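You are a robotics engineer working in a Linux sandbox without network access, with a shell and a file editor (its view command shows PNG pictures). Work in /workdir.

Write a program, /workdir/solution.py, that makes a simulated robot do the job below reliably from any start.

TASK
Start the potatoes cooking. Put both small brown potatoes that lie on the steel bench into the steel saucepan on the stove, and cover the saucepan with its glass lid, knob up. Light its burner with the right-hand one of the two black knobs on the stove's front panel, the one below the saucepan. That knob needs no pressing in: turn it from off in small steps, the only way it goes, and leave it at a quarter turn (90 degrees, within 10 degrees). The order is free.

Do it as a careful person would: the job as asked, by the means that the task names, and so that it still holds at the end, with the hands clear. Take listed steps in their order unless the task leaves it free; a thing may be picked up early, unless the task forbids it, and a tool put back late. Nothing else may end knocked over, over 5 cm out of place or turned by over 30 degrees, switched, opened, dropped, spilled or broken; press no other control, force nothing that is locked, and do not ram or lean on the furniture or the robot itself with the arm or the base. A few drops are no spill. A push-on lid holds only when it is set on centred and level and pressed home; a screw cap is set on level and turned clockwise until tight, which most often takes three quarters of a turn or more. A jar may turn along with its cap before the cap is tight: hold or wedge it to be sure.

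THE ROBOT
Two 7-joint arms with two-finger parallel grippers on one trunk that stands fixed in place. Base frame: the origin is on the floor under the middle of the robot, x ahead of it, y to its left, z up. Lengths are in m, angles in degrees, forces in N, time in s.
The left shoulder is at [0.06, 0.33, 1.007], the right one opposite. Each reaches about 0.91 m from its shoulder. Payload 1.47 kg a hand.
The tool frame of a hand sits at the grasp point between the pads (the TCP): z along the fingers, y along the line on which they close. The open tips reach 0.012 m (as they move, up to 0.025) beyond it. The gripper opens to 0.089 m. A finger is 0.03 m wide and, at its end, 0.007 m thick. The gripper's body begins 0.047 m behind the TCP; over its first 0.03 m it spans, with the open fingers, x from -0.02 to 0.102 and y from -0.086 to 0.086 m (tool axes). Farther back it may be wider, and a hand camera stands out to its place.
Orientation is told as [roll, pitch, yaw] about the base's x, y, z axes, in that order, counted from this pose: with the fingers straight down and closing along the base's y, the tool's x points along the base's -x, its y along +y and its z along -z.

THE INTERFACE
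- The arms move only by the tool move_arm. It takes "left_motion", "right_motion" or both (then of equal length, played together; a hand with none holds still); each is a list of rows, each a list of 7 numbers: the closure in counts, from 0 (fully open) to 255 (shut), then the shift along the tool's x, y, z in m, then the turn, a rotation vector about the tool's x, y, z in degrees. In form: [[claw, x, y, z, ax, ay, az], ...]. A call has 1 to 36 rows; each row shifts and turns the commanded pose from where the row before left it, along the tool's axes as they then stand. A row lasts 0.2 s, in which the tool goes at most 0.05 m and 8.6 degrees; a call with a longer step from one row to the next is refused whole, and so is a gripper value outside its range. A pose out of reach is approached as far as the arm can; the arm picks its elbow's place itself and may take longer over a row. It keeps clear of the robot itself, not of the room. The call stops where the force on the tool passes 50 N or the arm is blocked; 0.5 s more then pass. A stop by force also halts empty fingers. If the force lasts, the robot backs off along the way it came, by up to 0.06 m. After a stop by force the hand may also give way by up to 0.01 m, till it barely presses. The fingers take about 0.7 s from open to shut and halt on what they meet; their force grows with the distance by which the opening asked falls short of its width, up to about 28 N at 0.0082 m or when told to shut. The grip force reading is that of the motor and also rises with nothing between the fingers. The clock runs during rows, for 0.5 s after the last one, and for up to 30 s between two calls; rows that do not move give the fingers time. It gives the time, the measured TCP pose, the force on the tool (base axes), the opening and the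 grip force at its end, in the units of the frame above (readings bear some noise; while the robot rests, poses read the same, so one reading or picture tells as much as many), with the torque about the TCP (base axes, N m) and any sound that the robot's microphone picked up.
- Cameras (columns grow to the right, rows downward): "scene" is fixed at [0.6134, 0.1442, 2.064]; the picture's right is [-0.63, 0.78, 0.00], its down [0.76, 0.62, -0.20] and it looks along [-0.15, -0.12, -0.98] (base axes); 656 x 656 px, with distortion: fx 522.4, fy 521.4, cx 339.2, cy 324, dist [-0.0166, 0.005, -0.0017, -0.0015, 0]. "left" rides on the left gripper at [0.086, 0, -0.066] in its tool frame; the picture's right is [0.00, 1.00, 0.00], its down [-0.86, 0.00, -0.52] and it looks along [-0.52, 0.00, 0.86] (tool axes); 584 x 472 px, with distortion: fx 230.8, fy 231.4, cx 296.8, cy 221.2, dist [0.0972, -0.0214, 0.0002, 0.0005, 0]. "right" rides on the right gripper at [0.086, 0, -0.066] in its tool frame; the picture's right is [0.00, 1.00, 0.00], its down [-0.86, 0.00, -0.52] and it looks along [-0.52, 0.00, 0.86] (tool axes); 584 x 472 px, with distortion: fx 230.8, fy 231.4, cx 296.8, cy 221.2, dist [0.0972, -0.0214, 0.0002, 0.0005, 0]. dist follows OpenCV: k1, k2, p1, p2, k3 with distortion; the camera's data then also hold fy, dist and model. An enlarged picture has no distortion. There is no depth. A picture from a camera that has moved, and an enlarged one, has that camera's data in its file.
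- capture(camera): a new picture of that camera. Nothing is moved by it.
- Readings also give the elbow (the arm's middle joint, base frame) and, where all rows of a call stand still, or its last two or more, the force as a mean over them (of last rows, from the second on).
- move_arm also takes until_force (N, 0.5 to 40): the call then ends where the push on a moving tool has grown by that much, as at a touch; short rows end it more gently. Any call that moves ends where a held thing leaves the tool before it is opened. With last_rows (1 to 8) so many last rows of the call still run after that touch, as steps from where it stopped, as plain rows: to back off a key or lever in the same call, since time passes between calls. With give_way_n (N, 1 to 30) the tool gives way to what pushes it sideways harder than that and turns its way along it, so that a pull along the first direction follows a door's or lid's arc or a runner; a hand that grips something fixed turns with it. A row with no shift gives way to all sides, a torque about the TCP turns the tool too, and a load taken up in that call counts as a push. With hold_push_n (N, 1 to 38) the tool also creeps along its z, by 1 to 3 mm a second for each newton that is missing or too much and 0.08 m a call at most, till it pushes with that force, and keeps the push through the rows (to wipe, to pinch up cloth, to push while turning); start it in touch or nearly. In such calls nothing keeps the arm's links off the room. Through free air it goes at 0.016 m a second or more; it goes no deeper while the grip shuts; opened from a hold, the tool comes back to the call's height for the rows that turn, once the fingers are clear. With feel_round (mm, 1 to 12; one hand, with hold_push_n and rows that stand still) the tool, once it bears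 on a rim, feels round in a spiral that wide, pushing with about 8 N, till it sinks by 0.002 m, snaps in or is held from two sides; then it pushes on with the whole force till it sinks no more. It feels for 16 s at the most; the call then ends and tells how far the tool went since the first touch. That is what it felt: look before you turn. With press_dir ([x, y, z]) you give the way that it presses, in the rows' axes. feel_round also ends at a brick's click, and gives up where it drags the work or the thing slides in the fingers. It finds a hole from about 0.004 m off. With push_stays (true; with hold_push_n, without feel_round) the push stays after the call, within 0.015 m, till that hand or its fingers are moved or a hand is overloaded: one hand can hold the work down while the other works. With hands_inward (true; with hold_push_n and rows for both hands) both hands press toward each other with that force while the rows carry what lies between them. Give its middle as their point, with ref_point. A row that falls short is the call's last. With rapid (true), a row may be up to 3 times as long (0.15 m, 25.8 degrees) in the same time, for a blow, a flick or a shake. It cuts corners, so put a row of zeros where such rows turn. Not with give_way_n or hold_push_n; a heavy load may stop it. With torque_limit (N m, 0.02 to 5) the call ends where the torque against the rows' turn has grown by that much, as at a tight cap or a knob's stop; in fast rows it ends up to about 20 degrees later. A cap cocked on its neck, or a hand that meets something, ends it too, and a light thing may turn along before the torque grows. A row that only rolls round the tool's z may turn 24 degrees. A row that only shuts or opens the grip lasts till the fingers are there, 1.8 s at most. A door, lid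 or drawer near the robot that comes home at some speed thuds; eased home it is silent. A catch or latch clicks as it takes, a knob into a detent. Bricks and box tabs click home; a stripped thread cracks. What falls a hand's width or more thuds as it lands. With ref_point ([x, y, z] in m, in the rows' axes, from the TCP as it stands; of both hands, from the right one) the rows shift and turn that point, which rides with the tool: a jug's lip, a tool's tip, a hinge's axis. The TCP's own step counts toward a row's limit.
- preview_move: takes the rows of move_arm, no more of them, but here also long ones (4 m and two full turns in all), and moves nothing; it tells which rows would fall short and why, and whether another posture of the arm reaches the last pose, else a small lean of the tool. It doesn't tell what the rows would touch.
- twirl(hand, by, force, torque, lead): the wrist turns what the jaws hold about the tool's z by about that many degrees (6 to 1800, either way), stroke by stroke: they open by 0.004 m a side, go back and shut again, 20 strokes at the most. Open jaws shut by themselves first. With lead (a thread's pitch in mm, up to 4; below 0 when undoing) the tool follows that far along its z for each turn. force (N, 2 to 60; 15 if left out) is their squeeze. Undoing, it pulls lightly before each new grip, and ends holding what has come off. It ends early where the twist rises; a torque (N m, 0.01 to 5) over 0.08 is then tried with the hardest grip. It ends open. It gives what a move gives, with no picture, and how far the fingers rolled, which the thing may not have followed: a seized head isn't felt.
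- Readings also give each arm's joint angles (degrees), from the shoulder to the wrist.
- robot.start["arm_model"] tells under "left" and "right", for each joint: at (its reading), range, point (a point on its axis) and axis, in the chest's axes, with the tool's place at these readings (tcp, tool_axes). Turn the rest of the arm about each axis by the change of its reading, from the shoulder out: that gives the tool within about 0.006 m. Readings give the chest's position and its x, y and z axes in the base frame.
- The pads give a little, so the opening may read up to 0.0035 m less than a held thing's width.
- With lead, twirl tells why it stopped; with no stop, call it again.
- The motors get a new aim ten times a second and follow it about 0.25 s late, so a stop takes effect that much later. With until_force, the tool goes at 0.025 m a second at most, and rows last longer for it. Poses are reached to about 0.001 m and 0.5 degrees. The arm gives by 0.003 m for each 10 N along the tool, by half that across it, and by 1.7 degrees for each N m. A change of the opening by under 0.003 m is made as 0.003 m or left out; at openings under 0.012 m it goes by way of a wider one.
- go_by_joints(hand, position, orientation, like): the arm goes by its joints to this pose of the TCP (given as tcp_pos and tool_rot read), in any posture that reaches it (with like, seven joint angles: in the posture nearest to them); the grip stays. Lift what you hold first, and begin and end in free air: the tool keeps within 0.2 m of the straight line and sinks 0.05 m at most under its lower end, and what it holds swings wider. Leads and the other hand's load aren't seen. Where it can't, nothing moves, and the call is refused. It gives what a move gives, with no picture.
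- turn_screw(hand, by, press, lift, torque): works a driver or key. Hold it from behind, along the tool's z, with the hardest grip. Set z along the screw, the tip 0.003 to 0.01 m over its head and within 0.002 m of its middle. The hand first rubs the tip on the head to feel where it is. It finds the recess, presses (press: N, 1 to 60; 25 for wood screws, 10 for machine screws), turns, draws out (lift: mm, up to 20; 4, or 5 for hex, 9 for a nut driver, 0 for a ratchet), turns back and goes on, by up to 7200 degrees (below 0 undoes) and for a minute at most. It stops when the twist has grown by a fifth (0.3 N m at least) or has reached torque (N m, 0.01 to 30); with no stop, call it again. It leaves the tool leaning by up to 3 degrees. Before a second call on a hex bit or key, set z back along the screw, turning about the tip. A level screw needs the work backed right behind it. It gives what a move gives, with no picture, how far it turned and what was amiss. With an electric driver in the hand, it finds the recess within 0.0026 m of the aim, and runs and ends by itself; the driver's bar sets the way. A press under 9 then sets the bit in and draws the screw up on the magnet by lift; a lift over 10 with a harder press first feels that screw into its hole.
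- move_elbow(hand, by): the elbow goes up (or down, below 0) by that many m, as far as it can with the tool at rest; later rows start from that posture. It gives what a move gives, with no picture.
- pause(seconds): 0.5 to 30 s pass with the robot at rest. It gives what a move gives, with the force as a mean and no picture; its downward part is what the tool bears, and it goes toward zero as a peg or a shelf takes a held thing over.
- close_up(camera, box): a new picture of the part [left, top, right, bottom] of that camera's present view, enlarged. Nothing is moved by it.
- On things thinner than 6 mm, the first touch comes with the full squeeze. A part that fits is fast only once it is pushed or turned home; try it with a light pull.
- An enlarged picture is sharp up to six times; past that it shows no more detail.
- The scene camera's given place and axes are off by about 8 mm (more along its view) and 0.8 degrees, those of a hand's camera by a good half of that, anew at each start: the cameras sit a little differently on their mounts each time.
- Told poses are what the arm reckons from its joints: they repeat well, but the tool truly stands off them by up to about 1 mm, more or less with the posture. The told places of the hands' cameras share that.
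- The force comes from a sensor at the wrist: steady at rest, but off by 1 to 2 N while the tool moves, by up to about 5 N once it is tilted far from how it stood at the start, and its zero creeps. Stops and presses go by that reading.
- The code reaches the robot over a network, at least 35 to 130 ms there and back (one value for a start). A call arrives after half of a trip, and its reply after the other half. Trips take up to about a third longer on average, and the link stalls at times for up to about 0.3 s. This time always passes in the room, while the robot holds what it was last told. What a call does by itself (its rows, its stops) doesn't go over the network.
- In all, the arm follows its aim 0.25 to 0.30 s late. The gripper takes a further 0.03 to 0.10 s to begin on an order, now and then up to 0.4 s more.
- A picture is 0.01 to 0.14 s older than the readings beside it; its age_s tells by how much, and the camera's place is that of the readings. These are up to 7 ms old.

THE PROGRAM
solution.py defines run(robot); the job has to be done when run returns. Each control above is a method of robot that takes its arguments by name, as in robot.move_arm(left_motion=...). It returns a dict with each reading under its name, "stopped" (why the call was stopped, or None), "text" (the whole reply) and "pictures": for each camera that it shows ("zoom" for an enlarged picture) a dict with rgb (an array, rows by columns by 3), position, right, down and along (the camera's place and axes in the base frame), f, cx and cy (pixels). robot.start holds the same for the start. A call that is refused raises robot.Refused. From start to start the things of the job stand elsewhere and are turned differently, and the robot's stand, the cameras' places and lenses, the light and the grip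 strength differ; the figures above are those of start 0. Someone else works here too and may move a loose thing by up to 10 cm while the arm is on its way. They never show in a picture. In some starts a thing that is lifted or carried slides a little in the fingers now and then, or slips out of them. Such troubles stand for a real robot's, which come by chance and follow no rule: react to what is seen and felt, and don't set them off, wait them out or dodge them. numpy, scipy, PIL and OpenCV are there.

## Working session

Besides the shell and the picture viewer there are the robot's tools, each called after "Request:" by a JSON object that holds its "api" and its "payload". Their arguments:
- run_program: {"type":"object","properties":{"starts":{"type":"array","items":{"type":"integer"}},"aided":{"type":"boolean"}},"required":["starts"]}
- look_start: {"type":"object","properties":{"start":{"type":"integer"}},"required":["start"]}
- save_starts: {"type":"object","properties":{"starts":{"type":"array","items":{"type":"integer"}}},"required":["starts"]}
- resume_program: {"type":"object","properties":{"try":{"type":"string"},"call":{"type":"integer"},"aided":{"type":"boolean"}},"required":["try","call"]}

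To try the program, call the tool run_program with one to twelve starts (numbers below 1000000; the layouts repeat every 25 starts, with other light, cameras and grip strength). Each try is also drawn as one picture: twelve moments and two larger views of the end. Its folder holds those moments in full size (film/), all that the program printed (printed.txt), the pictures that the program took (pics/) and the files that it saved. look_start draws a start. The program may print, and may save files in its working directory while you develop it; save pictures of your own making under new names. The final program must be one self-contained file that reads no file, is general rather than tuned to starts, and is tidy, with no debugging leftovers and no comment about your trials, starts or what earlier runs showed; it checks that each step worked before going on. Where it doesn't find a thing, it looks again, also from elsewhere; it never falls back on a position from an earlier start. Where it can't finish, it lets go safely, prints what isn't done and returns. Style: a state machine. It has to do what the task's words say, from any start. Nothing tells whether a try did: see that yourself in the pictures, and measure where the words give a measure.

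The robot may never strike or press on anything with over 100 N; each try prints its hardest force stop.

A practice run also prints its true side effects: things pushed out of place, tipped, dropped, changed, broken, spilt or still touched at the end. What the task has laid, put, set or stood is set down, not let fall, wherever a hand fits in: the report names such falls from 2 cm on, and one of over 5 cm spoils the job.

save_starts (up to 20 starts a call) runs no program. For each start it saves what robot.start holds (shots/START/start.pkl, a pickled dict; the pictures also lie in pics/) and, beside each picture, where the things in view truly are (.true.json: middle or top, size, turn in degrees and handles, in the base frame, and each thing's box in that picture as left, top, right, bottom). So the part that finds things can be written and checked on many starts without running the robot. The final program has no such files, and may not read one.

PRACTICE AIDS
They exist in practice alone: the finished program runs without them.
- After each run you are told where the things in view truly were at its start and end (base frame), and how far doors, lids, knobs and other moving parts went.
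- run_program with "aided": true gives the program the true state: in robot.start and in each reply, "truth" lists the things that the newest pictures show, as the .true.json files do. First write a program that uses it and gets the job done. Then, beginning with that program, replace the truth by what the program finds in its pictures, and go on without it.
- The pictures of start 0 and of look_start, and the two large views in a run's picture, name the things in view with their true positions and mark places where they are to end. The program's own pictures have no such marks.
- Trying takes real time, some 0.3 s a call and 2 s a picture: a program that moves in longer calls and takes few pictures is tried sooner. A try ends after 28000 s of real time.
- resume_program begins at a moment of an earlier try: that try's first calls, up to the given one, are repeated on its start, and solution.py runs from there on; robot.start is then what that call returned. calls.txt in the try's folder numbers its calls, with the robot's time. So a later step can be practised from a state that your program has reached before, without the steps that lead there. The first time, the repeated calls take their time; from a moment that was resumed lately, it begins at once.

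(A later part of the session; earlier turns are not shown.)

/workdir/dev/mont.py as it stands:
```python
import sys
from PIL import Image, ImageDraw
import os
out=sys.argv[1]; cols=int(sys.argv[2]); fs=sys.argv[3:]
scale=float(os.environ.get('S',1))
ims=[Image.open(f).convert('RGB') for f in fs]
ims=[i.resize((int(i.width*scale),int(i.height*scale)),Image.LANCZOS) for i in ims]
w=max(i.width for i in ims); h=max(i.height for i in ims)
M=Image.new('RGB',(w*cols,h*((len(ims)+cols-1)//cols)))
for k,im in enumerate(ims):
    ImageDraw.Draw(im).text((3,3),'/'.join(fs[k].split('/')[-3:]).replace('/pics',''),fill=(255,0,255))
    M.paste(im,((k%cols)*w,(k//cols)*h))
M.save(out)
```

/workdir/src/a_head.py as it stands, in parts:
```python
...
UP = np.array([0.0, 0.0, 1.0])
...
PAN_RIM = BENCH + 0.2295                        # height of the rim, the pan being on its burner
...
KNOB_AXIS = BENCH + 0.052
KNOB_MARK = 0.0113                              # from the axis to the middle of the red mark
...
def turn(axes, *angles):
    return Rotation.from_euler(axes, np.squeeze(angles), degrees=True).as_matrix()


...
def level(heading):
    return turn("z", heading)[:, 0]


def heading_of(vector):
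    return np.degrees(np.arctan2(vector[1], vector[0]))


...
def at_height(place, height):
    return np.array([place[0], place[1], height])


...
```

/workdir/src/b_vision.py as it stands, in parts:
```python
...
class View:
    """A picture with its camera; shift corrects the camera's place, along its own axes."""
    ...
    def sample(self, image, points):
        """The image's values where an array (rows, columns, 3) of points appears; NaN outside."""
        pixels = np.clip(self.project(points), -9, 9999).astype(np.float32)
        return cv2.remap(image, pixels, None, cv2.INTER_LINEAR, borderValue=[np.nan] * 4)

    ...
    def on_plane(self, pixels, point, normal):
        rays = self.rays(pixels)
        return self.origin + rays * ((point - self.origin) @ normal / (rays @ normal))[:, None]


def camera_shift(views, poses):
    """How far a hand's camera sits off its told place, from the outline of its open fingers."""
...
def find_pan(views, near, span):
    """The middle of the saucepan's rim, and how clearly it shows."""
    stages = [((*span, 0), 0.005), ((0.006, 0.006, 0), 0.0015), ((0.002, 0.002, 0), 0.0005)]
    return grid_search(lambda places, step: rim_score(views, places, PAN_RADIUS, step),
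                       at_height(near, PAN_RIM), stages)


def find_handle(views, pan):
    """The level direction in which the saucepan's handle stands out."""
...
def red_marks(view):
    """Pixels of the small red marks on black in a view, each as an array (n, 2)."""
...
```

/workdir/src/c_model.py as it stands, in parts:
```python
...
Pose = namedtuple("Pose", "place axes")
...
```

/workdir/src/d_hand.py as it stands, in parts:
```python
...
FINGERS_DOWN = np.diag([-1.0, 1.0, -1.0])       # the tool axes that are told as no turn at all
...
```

Request:
{"api": "run_program", "payload": {"starts": [0,1,2,5,7,9,10,11], "aided": true}}

```text
start 0: the program ran to its end; ended at 33 s after 23 calls; force stops 0; side effects: none; picture: runs/006_start0/film.png
truly, at the start (base frame, m): new potato middle [0.396, -0.081, 0.796], turned -127.0 degrees; saucepan middle [0.752, -0.074, 0.967], turned -125.0 degrees; new potato middle [0.398, -0.306, 0.796], turned -76.0 degrees; saucepan lid middle [0.502, 0.465, 0.809], turned 52.0 degrees; right knob of the stove middle [0.625, 0.05, 0.832], turned to 0.0 degrees (shut 0.0, open 160.0)
truly, at the end (base frame, m): new potato middle [0.396, -0.081, 0.796], turned -127.0 degrees; saucepan middle [0.752, -0.074, 0.967], turned -125.0 degrees; new potato middle [0.398, -0.306, 0.796], turned -76.0 degrees; saucepan lid middle [0.502, 0.465, 0.809], turned 52.0 degrees; right knob of the stove middle [0.625, 0.05, 0.832], turned to 0.0 degrees (shut 0.0, open 160.0); left knob of the stove middle [0.625, 0.34, 0.832], turned to 0.0 degrees (shut 0.0, open 160.0); chip of garlic middle [0.649, -0.299, 0.794], turned -61.0 degrees; piece of spring onion middle [0.665, -0.289, 0.797], turned 53.0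 degrees; wooden wok spatula middle [0.746, 0.289, 0.998], turned -106.0 degrees; white bowl with a dark rim middle [0.68, -0.3, 0.81], turned -90.0 degrees; chip of garlic middle [0.653, -0.316, 0.794], turned -31.0 degrees; chip of garlic middle [0.657, -0.303, 0.79], turned -94.0 degrees; piece of spring onion middle [0.665, -0.306, 0.796], turned -26.0 degrees; chip of garlic middle [0.68, -0.31, 0.797], turned -135.0 degrees; piece of spring onion middle [0.666, -0.328, 0.794], turned 126.0 degrees; chip of garlic middle [0.695, -0.293, 0.797], turned 15.0 degrees
truly, parts that move: right knob of the stove turns from 0 (shut) to 160 (open) degrees: 0 at the start, 0 to 0 on the way, 0 at the end; left knob of the stove turns from 0 (shut) to 160 (open) degrees: 0 at the start, 0 to 0 on the way, 0 at the end
   [1] go l t4.4 p[0.4193, 0.2701, 1.1499] r[0.2, 35.1, 170.2] q[9, -48, 0, 140, 0, 53, -1] F[-0.4, -0.5, -0.7] T[0.06, -0.11, 0.06] w0.0889  
   [3] mo l t6.9 p[0.3807, 0.3996, 1.1702] r[-0.2, 24.8, 179.8] q[2, -47, -10, 130, -5, 72, -6] F[0.0, -0.5, -0.4] T[0.04, -0.04, 0.04] w0.0889  
   [5] go r t12.2 p[0.4499, -0.1495, 1.1398] r[0.2, 40.1, -159.7] q[58, -42, -24, 137, -35, 46, 31] F[-0.4, 1.0, 0.6] T[-0.12, 0.0, -0.12] w0.0889  
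   [7] mo r t14.2 p[0.5002, -0.1006, 1.1697] r[-0.4, 61.8, -170.7] q[38, -29, -7, 136, -62, 24, 68] F[-1.0, 1.9, 0.1] T[-0.11, -0.09, -0.29] w0.0889  
   [9] mo r t17.3 p[0.7098, -0.0456, 1.1215] r[-0.1, 50.1, -160.0] q[37, 15, -15, 97, 1, 18, 4] F[-0.8, 1.5, 1.3] T[-0.16, 0.02, -0.22] w0.0889  
   [10] mo r t18.4 p[0.7101, -0.0456, 1.1188] r[0.0, 50.1, -160.0] q[37, 15, -15, 98, 1, 18, 4] F[-0.5, 1.5, 0.8] T[-0.15, 0.02, -0.19] w0.0889  
   [12] mo r t20.9 p[0.64, -0.1063, 1.1395] r[0.0, 40.0, -159.9] q[37, 0, -16, 106, -1, 34, 2] F[-0.2, 1.4, 0.4] T[-0.16, 0.01, -0.14] w0.0889  
   [14] go r t22.8 p[0.4496, -0.15, 1.14] r[-0.3, 40.0, -160.0] q[58, -42, -24, 137, -35, 46, 30] F[-0.1, 1.1, 0.7] T[-0.13, 0.04, -0.13] w0.0889  
   [15] mo r t25.8 p[0.4618, 0.0935, 0.9492] r[0.3, 62.0, -170.2] q[45, 9, 12, 126, -98, 42, 126] F[-0.9, 1.9, 0.6] T[-0.13, 0.0, -0.29] w0.0889  
   [16] mo r t26.6 p[0.4599, 0.0937, 0.9498] r[0.4, 62.0, -169.5] q[45, 9, 12, 126, -98, 42, 126] F[-0.8, 1.8, 0.4] T[-0.11, -0.01, -0.29] w0.0889  
   [20] mo r t28.8 p[0.5501, 0.0503, 0.8576] r[0.1, 72.2, -179.8] q[46, 28, 6, 119, -116, 56, 148] F[-1.0, 2.9, 0.8] T[-0.09, 0.04, -0.43] w0.0889  
   [23] mo r t32.7 p[0.4505, -0.1508, 1.1389] r[-0.5, 39.8, -160.5] q[55, -41, -22, 137, -32, 45, 29] F[-0.3, 1.1, 0.2] T[-0.11, -0.03, -0.12] w0.0889

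start 1: the program ran to its end; ended at 33 s after 21 calls; force stops 0; side effects: none; picture: runs/006_start1/film.png
truly, at the start (base frame, m): new potato middle [0.354, -0.146, 0.796], turned 44.0 degrees; saucepan middle [0.702, -0.174, 0.967], turned -125.0 degrees; new potato middle [0.344, -0.29, 0.796], turned -127.0 degrees; saucepan lid middle [0.435, 0.301, 0.809], turned -30.0 degrees; right knob of the stove middle [0.575, -0.05, 0.832], turned to 0.0 degrees (shut 0.0, open 160.0)
truly, at the end (base frame, m): new potato middle [0.354, -0.146, 0.796], turned 44.0 degrees; saucepan middle [0.702, -0.174, 0.967], turned -125.0 degrees; new potato middle [0.344, -0.29, 0.796], turned -127.0 degrees; saucepan lid middle [0.435, 0.301, 0.809], turned -30.0 degrees; right knob of the stove middle [0.575, -0.05, 0.832], turned to 0.0 degrees (shut 0.0, open 160.0); right pan support middle [0.75, -0.106, 0.898], turned -90.0 degrees; wooden wok spatula middle [0.696, 0.189, 0.998], turned -106.0 degrees; left knob of the stove middle [0.575, 0.24, 0.832], turned to 0.0 degrees (shut 0.0, open 160.0); wok middle [0.75, 0.3, 0.969], turned -90.0 degrees; piece of spring onion middle [0.613, -0.38, 0.793], turned 148.0 degrees; slice of ginger middle [0.752, 0.356, 0.923], turned -25.0 degrees; piece of spring onion middle [0.615, -0.389, 0.797], turned 53.0 degrees
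truly, parts that move: right knob of the stove turns from 0 (shut) to 160 (open) degrees: 0 at the start, 0 to 0 on the way, 0 at the end; left knob of the stove turns from 0 (shut) to 160 (open) degrees: 0 at the start, 0 to 0 on the way, 0 at the end
   [1] go l t4.4 p[0.4197, 0.2702, 1.1501] r[0.1, 35.0, 169.8] q[10, -48, 0, 140, 0, 53, -1] F[-0.6, 0.1, 0.1] T[0.0, -0.08, 0.04] w0.0888  
   [3] mo l t7.0 p[0.3798, 0.3997, 1.1702] r[0.0, 25.2, -179.7] q[2, -48, -10, 130, -5, 72, -6] F[-0.1, -0.2, 0.3] T[0.04, -0.02, 0.05] w0.0888  
   [5] go r t12.3 p[0.4501, -0.1495, 1.1404] r[0.0, 40.2, -159.9] q[58, -42, -24, 137, -35, 46, 31] F[-2.7, -0.4, -0.2] T[0.02, -0.33, -0.03] w0.0888  
   [7] mo r t14.6 p[0.5, -0.0999, 1.1689] r[-0.2, 61.7, -170.2] q[38, -29, -7, 136, -62, 24, 68] F[-4.1, -0.7, -0.2] T[0.0, -0.31, 0.03] w0.0888  
   [9] mo r t17.6 p[0.6605, -0.1471, 1.1202] r[0.0, 50.0, -160.2] q[67, -1, -50, 117, 5, 14, -8] F[-3.3, -0.6, -0.2] T[0.03, -0.35, -0.04] w0.0888  
   [11] mo r t21.0 p[0.5903, -0.2055, 1.1395] r[0.4, 40.3, -159.8] q[61, -21, -43, 121, -18, 35, 6] F[-2.7, -0.5, -0.3] T[0.04, -0.34, -0.03] w0.0888  
   [13] go r t23.3 p[0.4502, -0.15, 1.1398] r[0.0, 39.9, -159.7] q[58, -42, -24, 137, -35, 46, 30] F[-2.8, -0.6, -0.3] T[0.05, -0.33, -0.01] w0.0888  
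   [14] mo r t26.6 p[0.411, -0.0059, 0.9503] r[-0.2, 62.0, -170.6] q[33, -12, 20, 147, -101, 36, 131] F[-3.8, -0.9, -0.3] T[0.03, -0.29, 0.06] w0.0888  
   [18] mo r t29.6 p[0.5002, -0.0488, 0.8574] r[0.1, 72.0, -179.9] q[30, 15, 18, 141, -123, 60, 156] F[-3.6, -0.6, -0.3] T[-0.02, -0.21, 0.11] w0.0888  
   [21] mo r t32.8 p[0.449, -0.1509, 1.1398] r[0.0, 40.2, -159.6] q[52, -41, -20, 138, -30, 44, 27] F[-2.4, -0.7, 0.0] T[0.04, -0.29, -0.02] w0.0888

start 2: the program ran to its end; ended at 30 s after 21 calls; force stops 0; side effects: none; picture: runs/006_start2/film.png
truly, at the start (base frame, m): new potato middle [0.27, 0.078, 0.796], turned -105.0 degrees; saucepan middle [0.652, -0.124, 0.967], turned -125.0 degrees; new potato middle [0.332, -0.364, 0.796], turned -42.0 degrees; saucepan lid middle [0.411, 0.413, 0.809], turned 109.0 degrees; right knob of the stove middle [0.525, 0.0, 0.832], turned to 0.0 degrees (shut 0.0, open 160.0); wooden wok spatula middle [0.646, 0.239, 0.998], turned -106.0 degrees; sliver of ginger middle [0.662, 0.264, 0.93], turned -64.0 degrees; left knob of the stove middle [0.525, 0.29, 0.832], turned to 0.0 degrees (shut 0.0, open 160.0)
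truly, at the end (base frame, m): new potato middle [0.27, 0.078, 0.796], turned -105.0 degrees; saucepan middle [0.652, -0.124, 0.967], turned -125.0 degrees; new potato middle [0.332, -0.364, 0.796], turned -42.0 degrees; saucepan lid middle [0.411, 0.413, 0.809], turned 109.0 degrees; right knob of the stove middle [0.525, 0.0, 0.832], turned to 0.0 degrees (shut 0.0, open 160.0); wooden wok spatula middle [0.646, 0.239, 0.998], turned -106.0 degrees; right pan support middle [0.7, -0.056, 0.898], turned -90.0 degrees; wok middle [0.7, 0.35, 0.969], turned -90.0 degrees; left knob of the stove middle [0.525, 0.29, 0.832], turned to 0.0 degrees (shut 0.0, open 160.0); sliver of ginger middle [0.662, 0.264, 0.93], turned -64.0 degrees; slice of ginger middle [0.702, 0.406, 0.923], turned -25.0 degrees; piece of spring onion middle [0.563, -0.33, 0.793], turned 148.0 degrees; piece of spring onion middle [0.565, -0.339, 0.797], turned 53.0 degrees; white bowl with a dark rim middle [0.58, -0.35, 0.81], turned -90.0 degrees; piece of spring onion middle [0.582, -0.322, 0.792], turned 40.0 degrees; chip of garlic middle [0.549, -0.349, 0.794], turned -61.0 degrees
truly, parts that move: right knob of the stove turns from 0 (shut) to 160 (open) degrees: 0 at the start, 0 to 0 on the way, 0 at the end; left knob of the stove turns from 0 (shut) to 160 (open) degrees: 0 at the start, 0 to 0 on the way, 0 at the end
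   [1] go l t4.6 p[0.4199, 0.2703, 1.1501] r[0.2, 35.3, 170.1] q[9, -48, 0, 140, 1, 53, -1] F[-1.2, 0.6, 1.1] T[-0.06, -0.04, -0.04] w0.0888  
   [3] mo l t7.2 p[0.3804, 0.4, 1.17] r[0.0, 24.6, -179.8] q[1, -47, -10, 129, -5, 73, -6] F[-0.4, 0.4, 0.8] T[-0.08, 0.01, -0.03] w0.0888  
   [5] go r t12.5 p[0.4496, -0.1503, 1.1396] r[-0.2, 40.1, -160.4] q[57, -42, -23, 137, -35, 46, 31] F[0.2, 0.2, -1.2] T[0.05, -0.05, -0.06] w0.0888  
   [7] mo r t14.7 p[0.5005, -0.0994, 1.1702] r[-0.1, 62.0, -169.9] q[38, -29, -7, 136, -62, 23, 68] F[-0.4, 0.1, -1.4] T[0.08, -0.17, -0.12] w0.0888  
   [9] mo r t17.4 p[0.6097, -0.0965, 1.1199] r[0.2, 49.7, -159.8] q[57, -8, -33, 122, -21, 15, 19] F[0.2, 0.4, -0.5] T[0.02, -0.02, -0.12] w0.0888  
   [11] mo r t20.1 p[0.5396, -0.1558, 1.1387] r[0.1, 40.5, -159.9] q[56, -25, -31, 127, -26, 36, 18] F[0.4, 0.1, -0.7] T[0.04, 0.01, -0.05] w0.0888  
   [13] go r t21.5 p[0.4495, -0.1497, 1.14] r[-0.2, 40.0, -160.2] q[58, -42, -24, 137, -35, 46, 31] F[0.4, -0.1, -0.7] T[0.06, 0.02, -0.03] w0.0888  
   [14] mo r t24.4 p[0.3608, 0.0438, 0.9495] r[0.7, 62.0, -169.3] q[37, -8, 30, 144, -90, 44, 129] F[-0.3, -0.1, -1.3] T[0.08, -0.15, -0.11] w0.0888  
   [18] mo r t26.8 p[0.4502, 0.0003, 0.8571] r[-0.9, 72.1, 179.0] q[34, 17, 26, 139, -113, 67, 153] F[0.1, 0.4, -1.9] T[0.04, -0.2, -0.19] w0.0888  
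   [21] mo r t30.2 p[0.4497, -0.1506, 1.1404] r[0.1, 39.9, -159.9] q[53, -40, -20, 137, -31, 45, 28] F[0.6, 0.0, -0.9] T[0.06, 0.0, -0.03] w0.0888

start 5: the program ran to its end; ended at 30 s after 22 calls; force stops 0; side effects: none; picture: runs/006_start5/film.png
truly, at the start (base frame, m): new potato middle [0.407, -0.268, 0.796], turned -48.0 degrees; saucepan middle [0.702, -0.074, 0.967], turned -125.0 degrees; new potato middle [0.497, -0.289, 0.796], turned -71.0 degrees; saucepan lid middle [0.49, 0.165, 0.809], turned -166.0 degrees; right knob of the stove middle [0.575, 0.05, 0.832], turned to 0.0 degrees (shut 0.0, open 160.0)
truly, at the end (base frame, m): new potato middle [0.407, -0.268, 0.796], turned -48.0 degrees; saucepan middle [0.702, -0.074, 0.967], turned -125.0 degrees; new potato middle [0.497, -0.289, 0.796], turned -71.0 degrees; saucepan lid middle [0.49, 0.165, 0.809], turned -166.0 degrees; right knob of the stove middle [0.575, 0.05, 0.832], turned to 0.0 degrees (shut 0.0, open 160.0); wooden wok spatula middle [0.696, 0.289, 0.998], turned -106.0 degrees; left knob of the stove middle [0.575, 0.34, 0.832], turned to 0.0 degrees (shut 0.0, open 160.0); chip of garlic middle [0.602, -0.279, 0.797], turned 166.0 degrees; piece of spring onion middle [0.613, -0.28, 0.793], turned 148.0 degrees; piece of spring onion middle [0.615, -0.289, 0.797], turned 53.0 degrees; chip of garlic middle [0.599, -0.299, 0.794], turned -61.0 degrees; white bowl with a dark rim middle [0.63, -0.3, 0.81], turned -90.0 degrees; piece of spring onion middle [0.623, -0.273, 0.792], turned -64.0 degrees; piece of spring onion middle [0.633, -0.272, 0.792], turned 40.0 degrees; piece of spring onion middle [0.615, -0.306, 0.796], turned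 -26.0 degrees; chip of garlic middle [0.623, -0.295, 0.794], turned -107.0 degrees
truly, parts that move: right knob of the stove turns from 0 (shut) to 160 (open) degrees: 0 at the start, 0 to 0 on the way, 0 at the end; left knob of the stove turns from 0 (shut) to 160 (open) degrees: 0 at the start, 0 to 0 on the way, 0 at the end
   [1] go l t4.3 p[0.4197, 0.2704, 1.1502] r[-0.2, 34.8, 169.7] q[10, -48, 0, 140, 0, 54, -1] F[0.2, -0.6, -0.7] T[0.09, -0.03, 0.06] w0.0887  
   [3] mo l t6.7 p[0.3796, 0.3999, 1.1699] r[0.3, 25.4, -179.6] q[2, -48, -11, 130, -5, 72, -6] F[0.3, -0.7, -0.6] T[0.12, -0.01, 0.06] w0.0887  
   [5] go r t11.6 p[0.4498, -0.1499, 1.1397] r[0.1, 39.9, -159.8] q[58, -42, -23, 137, -35, 46, 30] F[0.0, -0.3, 0.0] T[0.03, 0.0, 0.01] w0.0887  
   [7] mo r t13.6 p[0.5004, -0.1008, 1.1706] r[-0.7, 62.2, -170.8] q[37, -29, -7, 136, -62, 23, 68] F[-0.6, 0.0, 0.1] T[-0.02, -0.04, -0.03] w0.0887  
   [9] mo r t16.5 p[0.6602, -0.0459, 1.1188] r[0.5, 49.9, -159.4] q[46, 6, -21, 108, -8, 16, 13] F[0.4, -0.5, -0.3] T[0.04, 0.03, 0.06] w0.0887  
   [11] mo r t19.4 p[0.5895, -0.1056, 1.1398] r[-0.4, 40.2, -160.5] q[45, -9, -20, 115, -10, 34, 10] F[0.0, 0.0, -0.3] T[0.0, -0.01, -0.01] w0.0887  
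   [13] go r t21.0 p[0.4497, -0.1502, 1.1405] r[0.1, 40.2, -159.8] q[58, -42, -24, 137, -35, 46, 31] F[0.4, 0.2, -0.5] T[0.02, 0.0, -0.01] w0.0887  
   [14] mo r t23.9 p[0.41, 0.0948, 0.9494] r[-0.8, 61.8, -170.9] q[44, 5, 19, 131, -94, 46, 128] F[-0.2, 0.3, -0.2] T[-0.03, -0.03, -0.04] w0.0887  
   [18] mo r t25.9 p[0.5007, 0.0496, 0.8576] r[0.8, 72.1, -178.9] q[43, 25, 14, 126, -113, 62, 148] F[0.2, 0.3, -0.2] T[-0.03, -0.01, -0.04] w0.0887  
   [21] mo r t29.5 p[0.4479, -0.1497, 1.1406] r[0.2, 39.9, -160.0] q[55, -41, -22, 137, -33, 46, 30] F[-0.4, 0.1, 0.0] T[-0.02, -0.05, -0.02] w0.0887  
   [22] mo r t30.3 p[0.4513, -0.15, 1.1404] r[0.2, 39.9, -160.0] q[55, -41, -22, 137, -33, 46, 29] F[-0.2, -0.1, 0.3] T[-0.01, -0.01, -0.01] w0.0887

start 7: the program ran to its end; ended at 32 s after 25 calls; force stops 0; side effects: none; picture: runs/006_start7/film.png
truly, at the start (base frame, m): new potato middle [0.383, 0.024, 0.796], turned 9.0 degrees; saucepan middle [0.652, -0.074, 0.967], turned -125.0 degrees; new potato middle [0.442, -0.283, 0.796], turned -129.0 degrees; saucepan lid middle [0.426, 0.431, 0.809], turned -176.0 degrees; right knob of the stove middle [0.525, 0.05, 0.832], turned to 0.0 degrees (shut 0.0, open 160.0); wooden wok spatula middle [0.646, 0.289, 0.998], turned -106.0 degrees
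truly, at the end (base frame, m): new potato middle [0.383, 0.024, 0.796], turned 9.0 degrees; saucepan middle [0.652, -0.074, 0.967], turned -125.0 degrees; new potato middle [0.442, -0.283, 0.796], turned -129.0 degrees; saucepan lid middle [0.426, 0.431, 0.809], turned -176.0 degrees; right knob of the stove middle [0.525, 0.05, 0.832], turned to 0.0 degrees (shut 0.0, open 160.0); wooden wok spatula middle [0.646, 0.289, 0.998], turned -106.0 degrees; left knob of the stove middle [0.525, 0.34, 0.832], turned to 0.0 degrees (shut 0.0, open 160.0); wok middle [0.7, 0.4, 0.969], turned -90.0 degrees; chip of garlic middle [0.552, -0.28, 0.797], turned 166.0 degrees; sliver of ginger middle [0.662, 0.314, 0.93], turned -64.0 degrees; right pan support middle [0.7, -0.006, 0.898], turned -90.0 degrees; piece of spring onion middle [0.563, -0.28, 0.793], turned 148.0 degrees; white bowl with a dark rim middle [0.58, -0.3, 0.81], turned -90.0 degrees; piece of spring onion middle [0.565, -0.289, 0.797], turned 53.0 degrees; chip of garlic middle [0.549, -0.299, 0.794], turned -61.0 degrees; piece of spring onion middle [0.582, -0.272, 0.792], turned 40.0 degrees
truly, parts that move: right knob of the stove turns from 0 (shut) to 160 (open) degrees: 0 at the start, 0 to 0 on the way, 0 at the end; left knob of the stove turns from 0 (shut) to 160 (open) degrees: 0 at the start, 0 to 0 on the way, 0 at the end
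   [1] go l t4.3 p[0.4198, 0.2701, 1.1494] r[0.3, 34.9, 170.1] q[10, -48, 0, 140, 0, 53, -1] F[-0.2, -0.1, -0.2] T[0.01, -0.05, 0.02] w0.0888  
   [3] mo l t6.7 p[0.3798, 0.4001, 1.1715] r[-0.2, 25.5, 179.9] q[2, -48, -10, 130, -5, 72, -6] F[0.1, -0.7, -0.2] T[0.09, -0.01, 0.05] w0.0888  
   [4] mo l t7.5 p[0.38, 0.3998, 1.1695] r[-0.3, 24.7, 179.8] q[2, -47, -10, 130, -5, 72, -6] F[-0.1, -0.3, -0.3] T[0.05, -0.03, 0.02] w0.0888  
   [6] go r t12.6 p[0.4502, -0.1497, 1.1397] r[-0.1, 40.0, -160.1] q[58, -42, -24, 137, -35, 46, 31] F[-0.1, -0.5, 0.6] T[0.05, 0.07, 0.02] w0.0888  
   [8] mo r t14.5 p[0.4995, -0.1002, 1.1701] r[0.3, 61.8, -169.6] q[38, -29, -7, 136, -62, 24, 67] F[-0.3, -0.2, 0.4] T[0.02, 0.06, -0.02] w0.0888  
   [10] mo r t17.0 p[0.6108, -0.0457, 1.1217] r[-0.1, 50.3, -160.0] q[51, -2, -24, 117, -23, 16, 26] F[0.2, -0.5, 0.7] T[0.04, 0.11, 0.03] w0.0888  
   [11] mo r t18.0 p[0.6102, -0.0469, 1.1185] r[0.3, 49.9, -159.8] q[51, -2, -24, 118, -23, 16, 26] F[-0.1, -0.5, 0.2] T[0.05, 0.06, 0.02] w0.0888  
   [13] mo r t20.7 p[0.5394, -0.1059, 1.139] r[-0.4, 40.2, -160.2] q[54, -19, -25, 123, -22, 36, 21] F[-0.4, -0.2, 0.3] T[0.03, 0.0, -0.02] w0.0888  
   [15] go r t22.0 p[0.4494, -0.1499, 1.1402] r[-0.2, 39.9, -160.1] q[58, -42, -24, 137, -35, 46, 31] F[0.2, -0.5, 0.0] T[0.07, 0.05, 0.03] w0.0888  
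   [16] mo r t24.9 p[0.3613, 0.0945, 0.9491] r[0.6, 62.1, -169.4] q[43, 1, 28, 135, -90, 51, 128] F[-0.5, -0.4, 0.7] T[0.03, 0.09, 0.0] w0.0888  
   [17] mo r t25.7 p[0.3604, 0.0934, 0.9508] r[-0.5, 61.9, -170.5] q[42, 1, 28, 135, -89, 50, 128] F[-0.4, -0.3, 0.2] T[0.04, 0.04, -0.01] w0.0888  
   [21] mo r t27.5 p[0.4504, 0.0499, 0.8566] r[-0.8, 72.2, 179.2] q[42, 23, 22, 131, -109, 69, 150] F[-0.5, -0.2, 0.0] T[0.02, 0.01, 0.0] w0.0888  
   [24] mo r t30.9 p[0.4492, -0.1489, 1.1413] r[0.2, 39.8, -159.9] q[55, -41, -21, 137, -32, 46, 29] F[-0.1, -0.2, 0.4] T[0.04, 0.06, 0.0] w0.0888  
   [25] mo r t31.7 p[0.4502, -0.1507, 1.1395] r[0.0, 40.2, -160.0] q[54, -41, -21, 138, -32, 45, 29] F[0.0, -0.5, 0.5] T[0.05, 0.08, 0.02] w0.0888

start 9: the program ran to its end; ended at 30 s after 22 calls; force stops 0; side effects: none; picture: runs/006_start9/film.png
truly, at the start (base frame, m): new potato middle [0.251, -0.087, 0.796], turned 66.0 degrees; saucepan middle [0.652, -0.124, 0.967], turned -125.0 degrees; new potato middle [0.282, -0.423, 0.796], turned 178.0 degrees; saucepan lid middle [0.334, 0.442, 0.809], turned 9.0 degrees; right knob of the stove middle [0.525, 0.0, 0.832], turned to 0.0 degrees (shut 0.0, open 160.0); wooden wok spatula middle [0.646, 0.239, 0.998], turned -106.0 degrees; sliver of ginger middle [0.662, 0.264, 0.93], turned -64.0 degrees; left knob of the stove middle [0.525, 0.29, 0.832], turned to 0.0 degrees (shut 0.0, open 160.0)
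truly, at the end (base frame, m): new potato middle [0.251, -0.087, 0.796], turned 66.0 degrees; saucepan middle [0.652, -0.124, 0.967], turned -125.0 degrees; new potato middle [0.282, -0.423, 0.796], turned 178.0 degrees; saucepan lid middle [0.334, 0.442, 0.809], turned 9.0 degrees; right knob of the stove middle [0.525, 0.0, 0.832], turned to 0.0 degrees (shut 0.0, open 160.0); wooden wok spatula middle [0.646, 0.239, 0.998], turned -106.0 degrees; right pan support middle [0.7, -0.056, 0.898], turned -90.0 degrees; wok middle [0.7, 0.35, 0.969], turned -90.0 degrees; left knob of the stove middle [0.525, 0.29, 0.832], turned to 0.0 degrees (shut 0.0, open 160.0); sliver of ginger middle [0.662, 0.264, 0.93], turned -64.0 degrees; chip of garlic middle [0.552, -0.329, 0.797], turned 166.0 degrees; slice of ginger middle [0.702, 0.406, 0.923], turned -25.0 degrees; piece of spring onion middle [0.563, -0.33, 0.793], turned 148.0 degrees; piece of spring onion middle [0.565, -0.339, 0.797], turned 53.0 degrees; white bowl with a dark rim middle [0.58, -0.35, 0.81], turned -90.0 degrees; piece of spring onion middle [0.583, -0.322, 0.792], turned 40.0 degrees
truly, parts that move: right knob of the stove turns from 0 (shut) to 160 (open) degrees: 0 at the start, 0 to 0 on the way, 0 at the end; left knob of the stove turns from 0 (shut) to 160 (open) degrees: 0 at the start, 0 to 0 on the way, 0 at the end
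   [1] go l t4.4 p[0.4194, 0.2699, 1.1496] r[-0.1, 34.9, 170.1] q[9, -48, 0, 140, 0, 53, -1] F[0.2, 0.1, 0.0] T[-0.01, 0.02, -0.01] w0.0889  
   [3] mo l t6.8 p[0.3809, 0.4005, 1.17] r[0.2, 25.1, 179.9] q[2, -47, -11, 130, -5, 72, -7] F[0.0, -0.5, -0.2] T[0.06, -0.02, 0.03] w0.0889  
   [5] go r t11.8 p[0.4499, -0.1504, 1.1397] r[0.1, 40.0, -159.8] q[58, -42, -24, 137, -35, 46, 30] F[0.0, -0.2, 0.1] T[0.01, 0.04, 0.03] w0.0889  
   [7] mo r t14.1 p[0.5002, -0.0998, 1.1703] r[-0.4, 61.9, -170.5] q[38, -29, -7, 136, -62, 24, 68] F[-0.3, 0.1, 0.2] T[0.01, 0.04, -0.01] w0.0889  
   [9] mo r t16.6 p[0.61, -0.0962, 1.1203] r[0.7, 50.0, -159.4] q[57, -8, -33, 122, -22, 15, 20] F[-0.1, 0.2, 0.0] T[-0.01, 0.03, -0.01] w0.0889  
   [11] mo r t19.5 p[0.5399, -0.1563, 1.1383] r[-0.2, 40.0, -160.2] q[56, -25, -32, 126, -25, 37, 18] F[0.0, -0.1, 0.0] T[0.01, 0.02, 0.01] w0.0889  
   [13] go r t20.9 p[0.4496, -0.15, 1.1401] r[0.0, 40.1, -160.0] q[58, -42, -23, 137, -35, 46, 31] F[-0.1, 0.3, 0.0] T[-0.03, 0.03, -0.01] w0.0889  
   [14] mo r t23.6 p[0.3599, 0.0443, 0.9505] r[-0.2, 62.0, -170.1] q[37, -9, 29, 144, -90, 44, 129] F[-0.3, -0.3, -0.4] T[0.05, -0.02, 0.06] w0.0889  
   [18] mo r t25.5 p[0.4498, -0.0003, 0.857] r[0.1, 71.8, -179.7] q[34, 17, 25, 140, -113, 66, 153] F[0.1, 0.0, 0.3] T[0.03, 0.1, 0.04] w0.0889  
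   [21] mo r t28.7 p[0.4483, -0.1495, 1.1402] r[0.1, 40.1, -159.7] q[52, -41, -20, 138, -30, 44, 27] F[0.3, -0.7, 0.2] T[0.09, 0.05, 0.08] w0.0889  
   [22] mo r t29.5 p[0.4503, -0.1505, 1.1398] r[0.1, 40.0, -160.5] q[52, -40, -19, 138, -30, 44, 28] F[-0.1, 0.0, 0.1] T[-0.01, 0.02, 0.0] w0.0889

start 10: the program ran to its end; ended at 31 s after 23 calls; force stops 0; side effects: none; picture: runs/006_start10/film.png
truly, at the start (base frame, m): new potato middle [0.466, -0.078, 0.796], turned 61.0 degrees; saucepan middle [0.752, -0.174, 0.967], turned -125.0 degrees; new potato middle [0.537, -0.409, 0.796], turned 129.0 degrees; saucepan lid middle [0.525, 0.345, 0.809], turned -173.0 degrees; right knob of the stove middle [0.625, -0.05, 0.832], turned to 0.0 degrees (shut 0.0, open 160.0)
truly, at the end (base frame, m): new potato middle [0.466, -0.078, 0.796], turned 61.0 degrees; saucepan middle [0.752, -0.174, 0.967], turned -125.0 degrees; new potato middle [0.537, -0.409, 0.796], turned 129.0 degrees; saucepan lid middle [0.525, 0.345, 0.809], turned -173.0 degrees; right knob of the stove middle [0.625, -0.05, 0.832], turned to 0.0 degrees (shut 0.0, open 160.0); right pan support middle [0.8, -0.106, 0.898], turned -90.0 degrees; left knob of the stove middle [0.625, 0.24, 0.832], turned to 0.0 degrees (shut 0.0, open 160.0)
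truly, parts that move: right knob of the stove turns from 0 (shut) to 160 (open) degrees: 0 at the start, 0 to 0 on the way, 0 at the end; left knob of the stove turns from 0 (shut) to 160 (open) degrees: 0 at the start, 0 to 0 on the way, 0 at the end
   [1] go l t4.5 p[0.4194, 0.2693, 1.1498] r[0.2, 34.9, 170.1] q[10, -48, 0, 140, 0, 54, -1] F[0.6, 0.6, 0.2] T[-0.06, 0.12, -0.02] w0.0887  
   [3] mo l t6.9 p[0.381, 0.4006, 1.171] r[0.0, 25.3, 180.0] q[2, -47, -11, 130, -5, 72, -6] F[0.5, 0.1, 0.3] T[-0.01, 0.11, 0.01] w0.0887  
   [4] mo l t7.8 p[0.3794, 0.4002, 1.1693] r[-0.2, 24.8, 180.0] q[2, -47, -10, 130, -5, 72, -6] F[0.5, 0.3, 0.1] T[-0.03, 0.1, 0.01] w0.0887  
   [6] go r t12.8 p[0.45, -0.1502, 1.1401] r[-0.2, 40.1, -160.1] q[58, -42, -24, 137, -35, 46, 31] F[0.7, 0.7, -0.3] T[-0.05, 0.03, -0.09] w0.0887  
   [8] mo r t14.9 p[0.5002, -0.1001, 1.1692] r[0.2, 61.9, -169.9] q[38, -29, -7, 136, -62, 24, 68] F[1.5, 1.2, -0.7] T[-0.02, -0.03, -0.2] w0.0887  
   [10] mo r t18.2 p[0.7101, -0.1455, 1.1205] r[0.4, 50.0, -159.6] q[51, 10, -37, 105, 26, 18, -24] F[1.0, 1.2, -0.1] T[-0.07, 0.03, -0.15] w0.0887  
   [12] mo r t21.0 p[0.6396, -0.2063, 1.1388] r[0.0, 40.3, -160.2] q[52, -7, -40, 112, 2, 33, -10] F[1.0, 1.1, -0.3] T[-0.09, 0.05, -0.11] w0.0887  
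   [14] go r t22.7 p[0.4496, -0.1497, 1.1401] r[-0.2, 40.2, -160.3] q[58, -42, -23, 137, -35, 46, 31] F[1.3, 0.8, -0.1] T[-0.06, 0.12, -0.07] w0.0887  
   [15] mo r t25.0 p[0.46, -0.0067, 0.9496] r[0.6, 62.0, -169.2] q[35, -5, 11, 141, -109, 33, 132] F[1.1, 1.5, -1.0] T[-0.02, -0.08, -0.25] w0.0887  
   [19] mo r t27.1 p[0.5502, -0.0498, 0.8571] r[-0.7, 72.1, 179.3] q[33, 19, 9, 134, -128, 55, 156] F[1.6, 1.9, -0.8] T[0.0, -0.08, -0.35] w0.0887  
   [22] mo r t30.2 p[0.4494, -0.1485, 1.1402] r[-0.1, 39.7, -160.1] q[52, -40, -20, 137, -30, 45, 27] F[0.6, 0.9, -0.4] T[-0.06, 0.01, -0.1] w0.0887  
   [23] mo r t31.1 p[0.451, -0.1506, 1.1402] r[0.2, 40.0, -159.9] q[52, -40, -20, 137, -30, 44, 27] F[0.8, 0.9, -0.4] T[-0.07, 0.02, -0.11] w0.0887

start 11: the program ran to its end; ended at 32 s after 24 calls; force stops 0; side effects: none; picture: runs/006_start11/film.png
truly, at the start (base frame, m): new potato middle [0.34, -0.243, 0.796], turned -58.0 degrees; saucepan middle [0.702, -0.174, 0.967], turned -125.0 degrees; new potato middle [0.447, -0.482, 0.796], turned -138.0 degrees; saucepan lid middle [0.459, 0.157, 0.809], turned 163.0 degrees; right knob of the stove middle [0.575, -0.05, 0.832], turned to 0.0 degrees (shut 0.0, open 160.0)
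truly, at the end (base frame, m): new potato middle [0.34, -0.243, 0.796], turned -58.0 degrees; saucepan middle [0.702, -0.174, 0.967], turned -125.0 degrees; new potato middle [0.447, -0.482, 0.796], turned -138.0 degrees; saucepan lid middle [0.459, 0.157, 0.809], turned 163.0 degrees; right knob of the stove middle [0.575, -0.05, 0.832], turned to 0.0 degrees (shut 0.0, open 160.0); right pan support middle [0.75, -0.106, 0.898], turned -90.0 degrees; wooden wok spatula middle [0.696, 0.189, 0.998], turned -106.0 degrees; left knob of the stove middle [0.575, 0.24, 0.832], turned to 0.0 degrees (shut 0.0, open 160.0); wok middle [0.75, 0.3, 0.969], turned -90.0 degrees; chip of garlic middle [0.602, -0.379, 0.797], turned 166.0 degrees; piece of spring onion middle [0.613, -0.38, 0.793], turned 148.0 degrees; piece of spring onion middle [0.623, -0.373, 0.792], turned -64.0 degrees; piece of spring onion middle [0.615, -0.389, 0.797], turned 53.0 degrees; slice of ginger middle [0.752, 0.356, 0.923], turned -25.0 degrees
truly, parts that move: right knob of the stove turns from 0 (shut) to 160 (open) degrees: 0 at the start, 0 to 0 on the way, 0 at the end; left knob of the stove turns from 0 (shut) to 160 (open) degrees: 0 at the start, 0 to 0 on the way, 0 at the end
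   [1] go l t4.2 p[0.4203, 0.2704, 1.1498] r[0.0, 35.0, 169.9] q[10, -48, 0, 140, 0, 53, -1] F[2.4, 1.2, -1.3] T[-0.19, 0.18, -0.14] w0.0888  
   [3] mo l t6.7 p[0.3794, 0.3999, 1.1705] r[0.4, 25.0, -179.8] q[2, -48, -11, 130, -5, 72, -6] F[1.4, 0.8, -0.5] T[-0.11, 0.16, -0.05] w0.0888  
   [5] go r t11.7 p[0.4505, -0.1503, 1.1403] r[-0.2, 39.8, -160.3] q[58, -42, -24, 137, -35, 46, 31] F[0.2, 0.1, -1.0] T[0.01, -0.07, -0.01] w0.0888  
   [7] mo r t13.7 p[0.4992, -0.0995, 1.1695] r[-0.2, 62.2, -170.1] q[38, -29, -7, 136, -63, 23, 68] F[0.3, -0.5, -1.0] T[0.06, -0.12, 0.07] w0.0888  
   [9] mo r t16.5 p[0.6603, -0.1457, 1.121] r[0.1, 50.2, -159.6] q[67, -1, -50, 117, 6, 14, -9] F[0.2, 0.0, -1.0] T[0.03, -0.09, 0.0] w0.0888  
   [10] mo r t17.3 p[0.6603, -0.1458, 1.1186] r[0.0, 49.8, -160.3] q[67, -1, -50, 117, 5, 14, -7] F[0.3, -0.2, -1.2] T[0.07, -0.09, 0.03] w0.0888  
   [12] mo r t20.6 p[0.5905, -0.2059, 1.1392] r[0.4, 40.0, -159.9] q[61, -20, -43, 120, -18, 35, 6] F[0.2, 0.0, -1.1] T[0.03, -0.07, 0.0] w0.0888  
   [14] go r t22.0 p[0.4497, -0.1493, 1.1404] r[-0.2, 40.1, -160.3] q[58, -42, -23, 137, -35, 46, 31] F[0.2, 0.0, -1.1] T[0.03, -0.07, 0.0] w0.0888  
   [15] mo r t25.3 p[0.4098, -0.0087, 0.9485] r[0.2, 61.8, -169.4] q[33, -12, 20, 148, -102, 35, 132] F[0.3, -0.5, -1.4] T[0.05, -0.16, 0.06] w0.0888  
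   [16] mo r t26.1 p[0.4102, -0.0046, 0.9506] r[0.2, 61.8, -169.9] q[33, -12, 20, 147, -101, 35, 131] F[0.4, -0.1, -1.3] T[0.03, -0.14, 0.01] w0.0888  
   [20] mo r t28.1 p[0.5, -0.051, 0.8574] r[-0.4, 72.1, 179.5] q[30, 15, 18, 141, -123, 60, 156] F[-0.2, -0.8, -1.2] T[0.03, -0.18, 0.11] w0.0888  
   [23] mo r t31.2 p[0.4481, -0.1494, 1.1391] r[-0.1, 40.3, -160.1] q[51, -41, -19, 138, -30, 44, 27] F[0.0, 0.2, -1.2] T[0.01, -0.09, -0.03] w0.0888  
   [24] mo r t32.0 p[0.4511, -0.1505, 1.1404] r[0.1, 40.1, -160.0] q[52, -40, -19, 138, -30, 44, 27] F[0.1, 0.1, -1.1] T[0.02, -0.09, -0.02] w0.0888
```

```bash
cd /workdir; ls runs/006_start0/pics | head -30; S=0.55 python3 dev/mont.py v/a.png 4 $(ls runs/006_start0/pics/*.png | grep -v 000_)
```

```text
000_left.json
000_left.png
000_right.json
000_right.png
000_scene.json
000_scene.png
002_left.json
002_left.png
005_left.json
005_left.png
008_right.json
008_right.png
010_right.json
010_right.png
014_right.json
014_right.png
016_right.json
016_right.png
021_right.json
021_right.png
022_zoom.json
022_zoom.png
023_zoom.json
023_zoom.png
026_right.json
026_right.png
027_zoom.json
027_zoom.png
```

View /workdir/v/a.png

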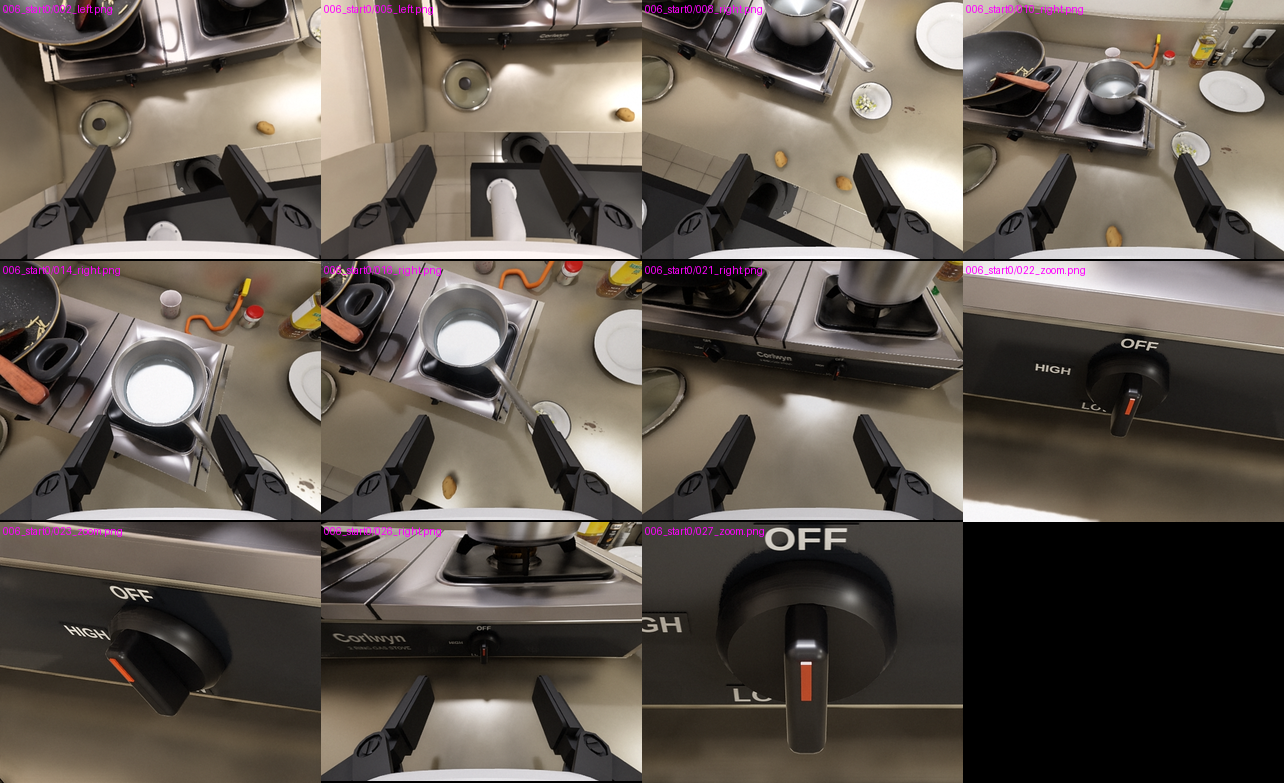

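```bash
cd /workdir; cat > dev/lib.py <<'E'
import glob as _g
for f in sorted(_g.glob('src/[a-e]_*.py')): exec(open(f).read())
import pickle,glob,json,time,sys
np.set_printoptions(precision=1, suppress=True, linewidth=220)
def pose_of(rep,h): return Pose(np.array(rep[h+'_tcp_pos']),turn('xyz',*rep[h+'_tool_rot'])@FINGERS_DOWN)
def load(run):
    """views per hand in order: (kind, View, pose, truth, index)"""
    log=pickle.load(open(run+'/log.pkl','rb')); out={'left':[],'right':[],'scene':[]}
    for h in('left','right'):
        last=log[0][2]; S=[(View(last['pictures'][h]),pose_of(last,h))]; raw=[('start',last['pictures'][h],pose_of(last,h),last.get('truth'),0)]
        for i,(n,kw,rep) in enumerate(log[1:],1):
            if h+'_tcp_pos' in rep: last=rep
            if kw.get('camera')==h:
                pic=rep['pictures'][h if n=='capture' else 'zoom']
                if n=='capture' and len(S)<4 and last[h+'_grip_width']>0.0878: S.append((View(pic),pose_of(last,h)))
                raw.append((n,pic,pose_of(last,h),rep.get('truth'),i))
        sh=camera_shift(*zip(*S)); out[h+'_shift']=sh
        out[h]=[(n,View(p,sh),ps,t,i) for n,p,ps,t,i in raw]
    out['log']=log
    return out
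def true_of(truth,name): return [np.array(t['centre']) for t in truth or [] if t['name']==name]
E
cat > dev/t_sur.py <<'E'
exec(open('dev/lib.py').read())
for run in sorted(glob.glob('runs/006_*')):
    D=load(run); R=[v[1] for v in D['right']]; K=true_of(D['log'][0][2]['truth'],'right knob of the stove')[0]; tp=at_height(K+[0.175,-0.056,0],PAN_RIM)
    s=run[5:]+f" sh{D['right_shift']*1000} "
    for name,vs,near,span in(('far',R[2:3],[0.72,-0.05],(0.2,0.3)),('far2',R[1:3],[0.72,-0.05],(0.2,0.3)),('top',R[3:4],tp+0.01,(0.04,0.04)),('top2',R[4:5],tp+0.01,(0.04,0.04))):
        p,sc=find_pan(vs,near,span); s+=f"{name} {(p-tp)[:2]*1000} {sc:.2f} "
    s+=' hd '+str([round(heading_of(find_handle(v,tp))) for v in(R[2:3],R[4:5],R[1:5])])
    print(s)
    s='   '
    for i in (5,6,7,8,9):
        for m in red_marks(R[i]):
            P=R[i].on_plane(m,np.array([0,0,KNOB_AXIS+KNOB_MARK]),UP).mean(0)
            s+=f" {i}:{len(m)}{(P-K)[:2]*1000}"
    print(s)
E
python3 dev/t_sur.py
```

```text
006_start0 sh[ 1.  -5.5 -1.3] far [-0. -0.] 0.34 far2 [-1. -0.] 0.22 top [ 0.  -0.5] 0.60 top2 [-0.5  0.5] 0.52  hd [154, -48, 157]
    5:13[ 535.5 -370. ] 5:11[ 503.9 -355.3] 5:22[ 500.1 -366.9] 5:11[ 473.8 -319.7] 5:12[ 477.3 -337.1] 5:41[-18.2 289.1] 5:34[-17.    0.6] 6:3[-12.3  -1.1] 6:270[-18.    0.3] 7:556[-18.9 287.6] 8:5[ 506.6 -356.6] 8:57[-16.4  -0.5] 9:1320[-16.7  -0.4]
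006_start1 sh[0.  4.7 2. ] far [2. 4.] 0.36 far2 [1.5 4. ] 0.32 top [0.5 1.5] 0.60 top2 [0. 2.] 0.59  hd [-143, -129, -126]
    5:4[ 508.3 -353. ] 5:8[ 490.  -338.2] 5:45[-18.4 291.5] 5:35[-15.8   1.9] 6:294[-16.2   1.8] 7:590[-18.6 291.5] 8:60[-15.7   1.1] 9:19[-9.5  0.7] 9:1449[-15.9   0.7]
006_start10 sh[4.5 4.  4.7] far [6. 4.] 0.36 far2 [2.  4.5] 0.25 top [1. 1.] 0.60 top2 [1. 2.] 0.58  hd [-126, 124, -126]
    5:3[144. 284.] 5:45[-17.3 293.2] 5:29[-16.    2.4] 6:280[-16.4   1.5] 7:597[-16.5 293.1] 8:65[-15.6   0.2] 9:1439[-16.6  -0.3]
006_start11 sh[3.  3.5 1.7] far [ 2. -5.] 0.33 far2 [2.5 0. ] 0.31 top [1.  0.5] 0.60 top2 [ 2. -0.] 0.57  hd [-145, -125, -125]
    5:27[ 523.2 -366.6] 5:55[ 523.6 -386.2] 5:37[ 484.3 -332.2] 5:11[ 486.8 -346.7] 5:41[ 460.9 -379. ] 5:13[ 458.3 -337.6] 5:7[148.5 285.1] 5:45[-13.7 293.8] 5:30[-14.9   0.9] 6:288[-15.3   0.5] 6:6[-9.5 -0.7] 7:562[-14.3 292.7] 8:63[-14.6   0.7] 9:49[-8.4  0.8] 9:1443[-14.9   0.4]
006_start2 sh[-2.   0.7  3.5] far [2.5 2.5] 0.38 far2 [3. 2.] 0.32 top [1.5 2. ] 0.42 top2 [2.5 0.5] 0.40  hd [-32, -125, -126]
    5:5[ 548.5 -375.1] 5:4[ 508.8 -367. ] 5:57[-14.3 296.8] 5:44[-14.8   2.6] 6:310[-16.    2.1] 7:652[-14.6 295.7] 8:82[-14.3   0.9] 9:1466[-15.3   0.8]
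006_start5 sh[ 3.5  0.5 -5.8] far [  23. -329.] 0.31 far2 [ 3.  -0.5] 0.23 top [1.5 0. ] 0.58 top2 [1.5 0. ] 0.55  hd [152, -125, -125]
    5:45[-15.4 289.6] 5:37[-14.5  -0.2] 6:297[-14.9  -0.7] 7:590[-15.2 288.7] 8:59[-16.2  -0.7] 9:15[-10.   -0.1] 9:1349[-16.3  -0.5]
006_start7 sh[-1.5 -3.  -4.2] far [-1.  -7.5] 0.29 far2 [ 3.5 -0. ] 0.36 top [1.5 0. ] 0.56 top2 [2.5 0. ] 0.54  hd [167, 80, -125]
    5:26[ 544.  -377.2] 5:4[ 551.3 -397. ] 5:21[ 550.4 -408.1] 5:10[ 525.4 -356.7] 5:4[ 524.  -384.4] 5:12[ 509.2 -358.6] 5:8[ 488.3 -367. ] 5:3[ 480.6 -336.8] 5:4[ 467.9 -347. ] 5:4[ 454.2 -376.2] 5:44[-13. 291.] 5:33[-14.8  -0.4] 6:288[-15.6  -0.7] 7:565[-13.7 290. ] 8:4[ 478.  -394.2] 8:58[-16.4  -0.5] 9:50[-10.1  -0.8] 9:7[-10.8  -2.2] 9:1360[-16.2  -0.7]
006_start9 sh[-2.5 -5.8  1. ] far [3.5 0.5] 0.38 far2 [4.  0.5] 0.35 top [2.  0.5] 0.50 top2 [2.5 0.5] 0.46  hd [144, -125, -129]
    5:3[ 544.9 -360.3] 5:13[ 521.9 -358. ] 5:4[ 533.7 -383.8] 5:5[ 506.8 -340.9] 5:48[-13.5 293.6] 5:33[-12.7   0.6] 6:296[-13.7   0.3] 7:568[-14.2 292.2] 8:59[-14.6   0.4] 9:66[-9.2  0.4] 9:1360[-15.    0.3]
```

```bash
cd /workdir; cat > dev/t_hd.py <<'E'
exec(open('dev/lib.py').read())
rows=[]
for run in sorted(glob.glob('runs/006_*'))[:6]:
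    D=load(run); R=[v[1] for v in D['right']]; K=true_of(D['log'][0][2]['truth'],'right knob of the stove')[0]; tp=at_height(K+[0.175,-0.056,0],PAN_RIM)
    w=level(-125); s=np.cross(UP,w); row=[]
    r=np.arange(0.06,0.29,0.0006); t=np.arange(-0.03,0.03,0.0006)
    for v in R[1:5]:
        G=tp+r[None,:,None]*w+t[:,None,None]*s+UP*np.interp(r,[0.09,0.26],[-0.025,0.0])[None,:,None]
        row.append(np.nan_to_num(v.sample(v.rgb,G)))
    rows.append(np.hstack(row))
cv2.imwrite('v/a.png',np.vstack(rows)[...,::-1])
E
python3 dev/t_hd.py
```

```text
[ WARN:0@12.328] global loadsave.cpp:1063 imwrite_ Unsupported depth image for selected encoder is fallbacked to CV_8U.
```

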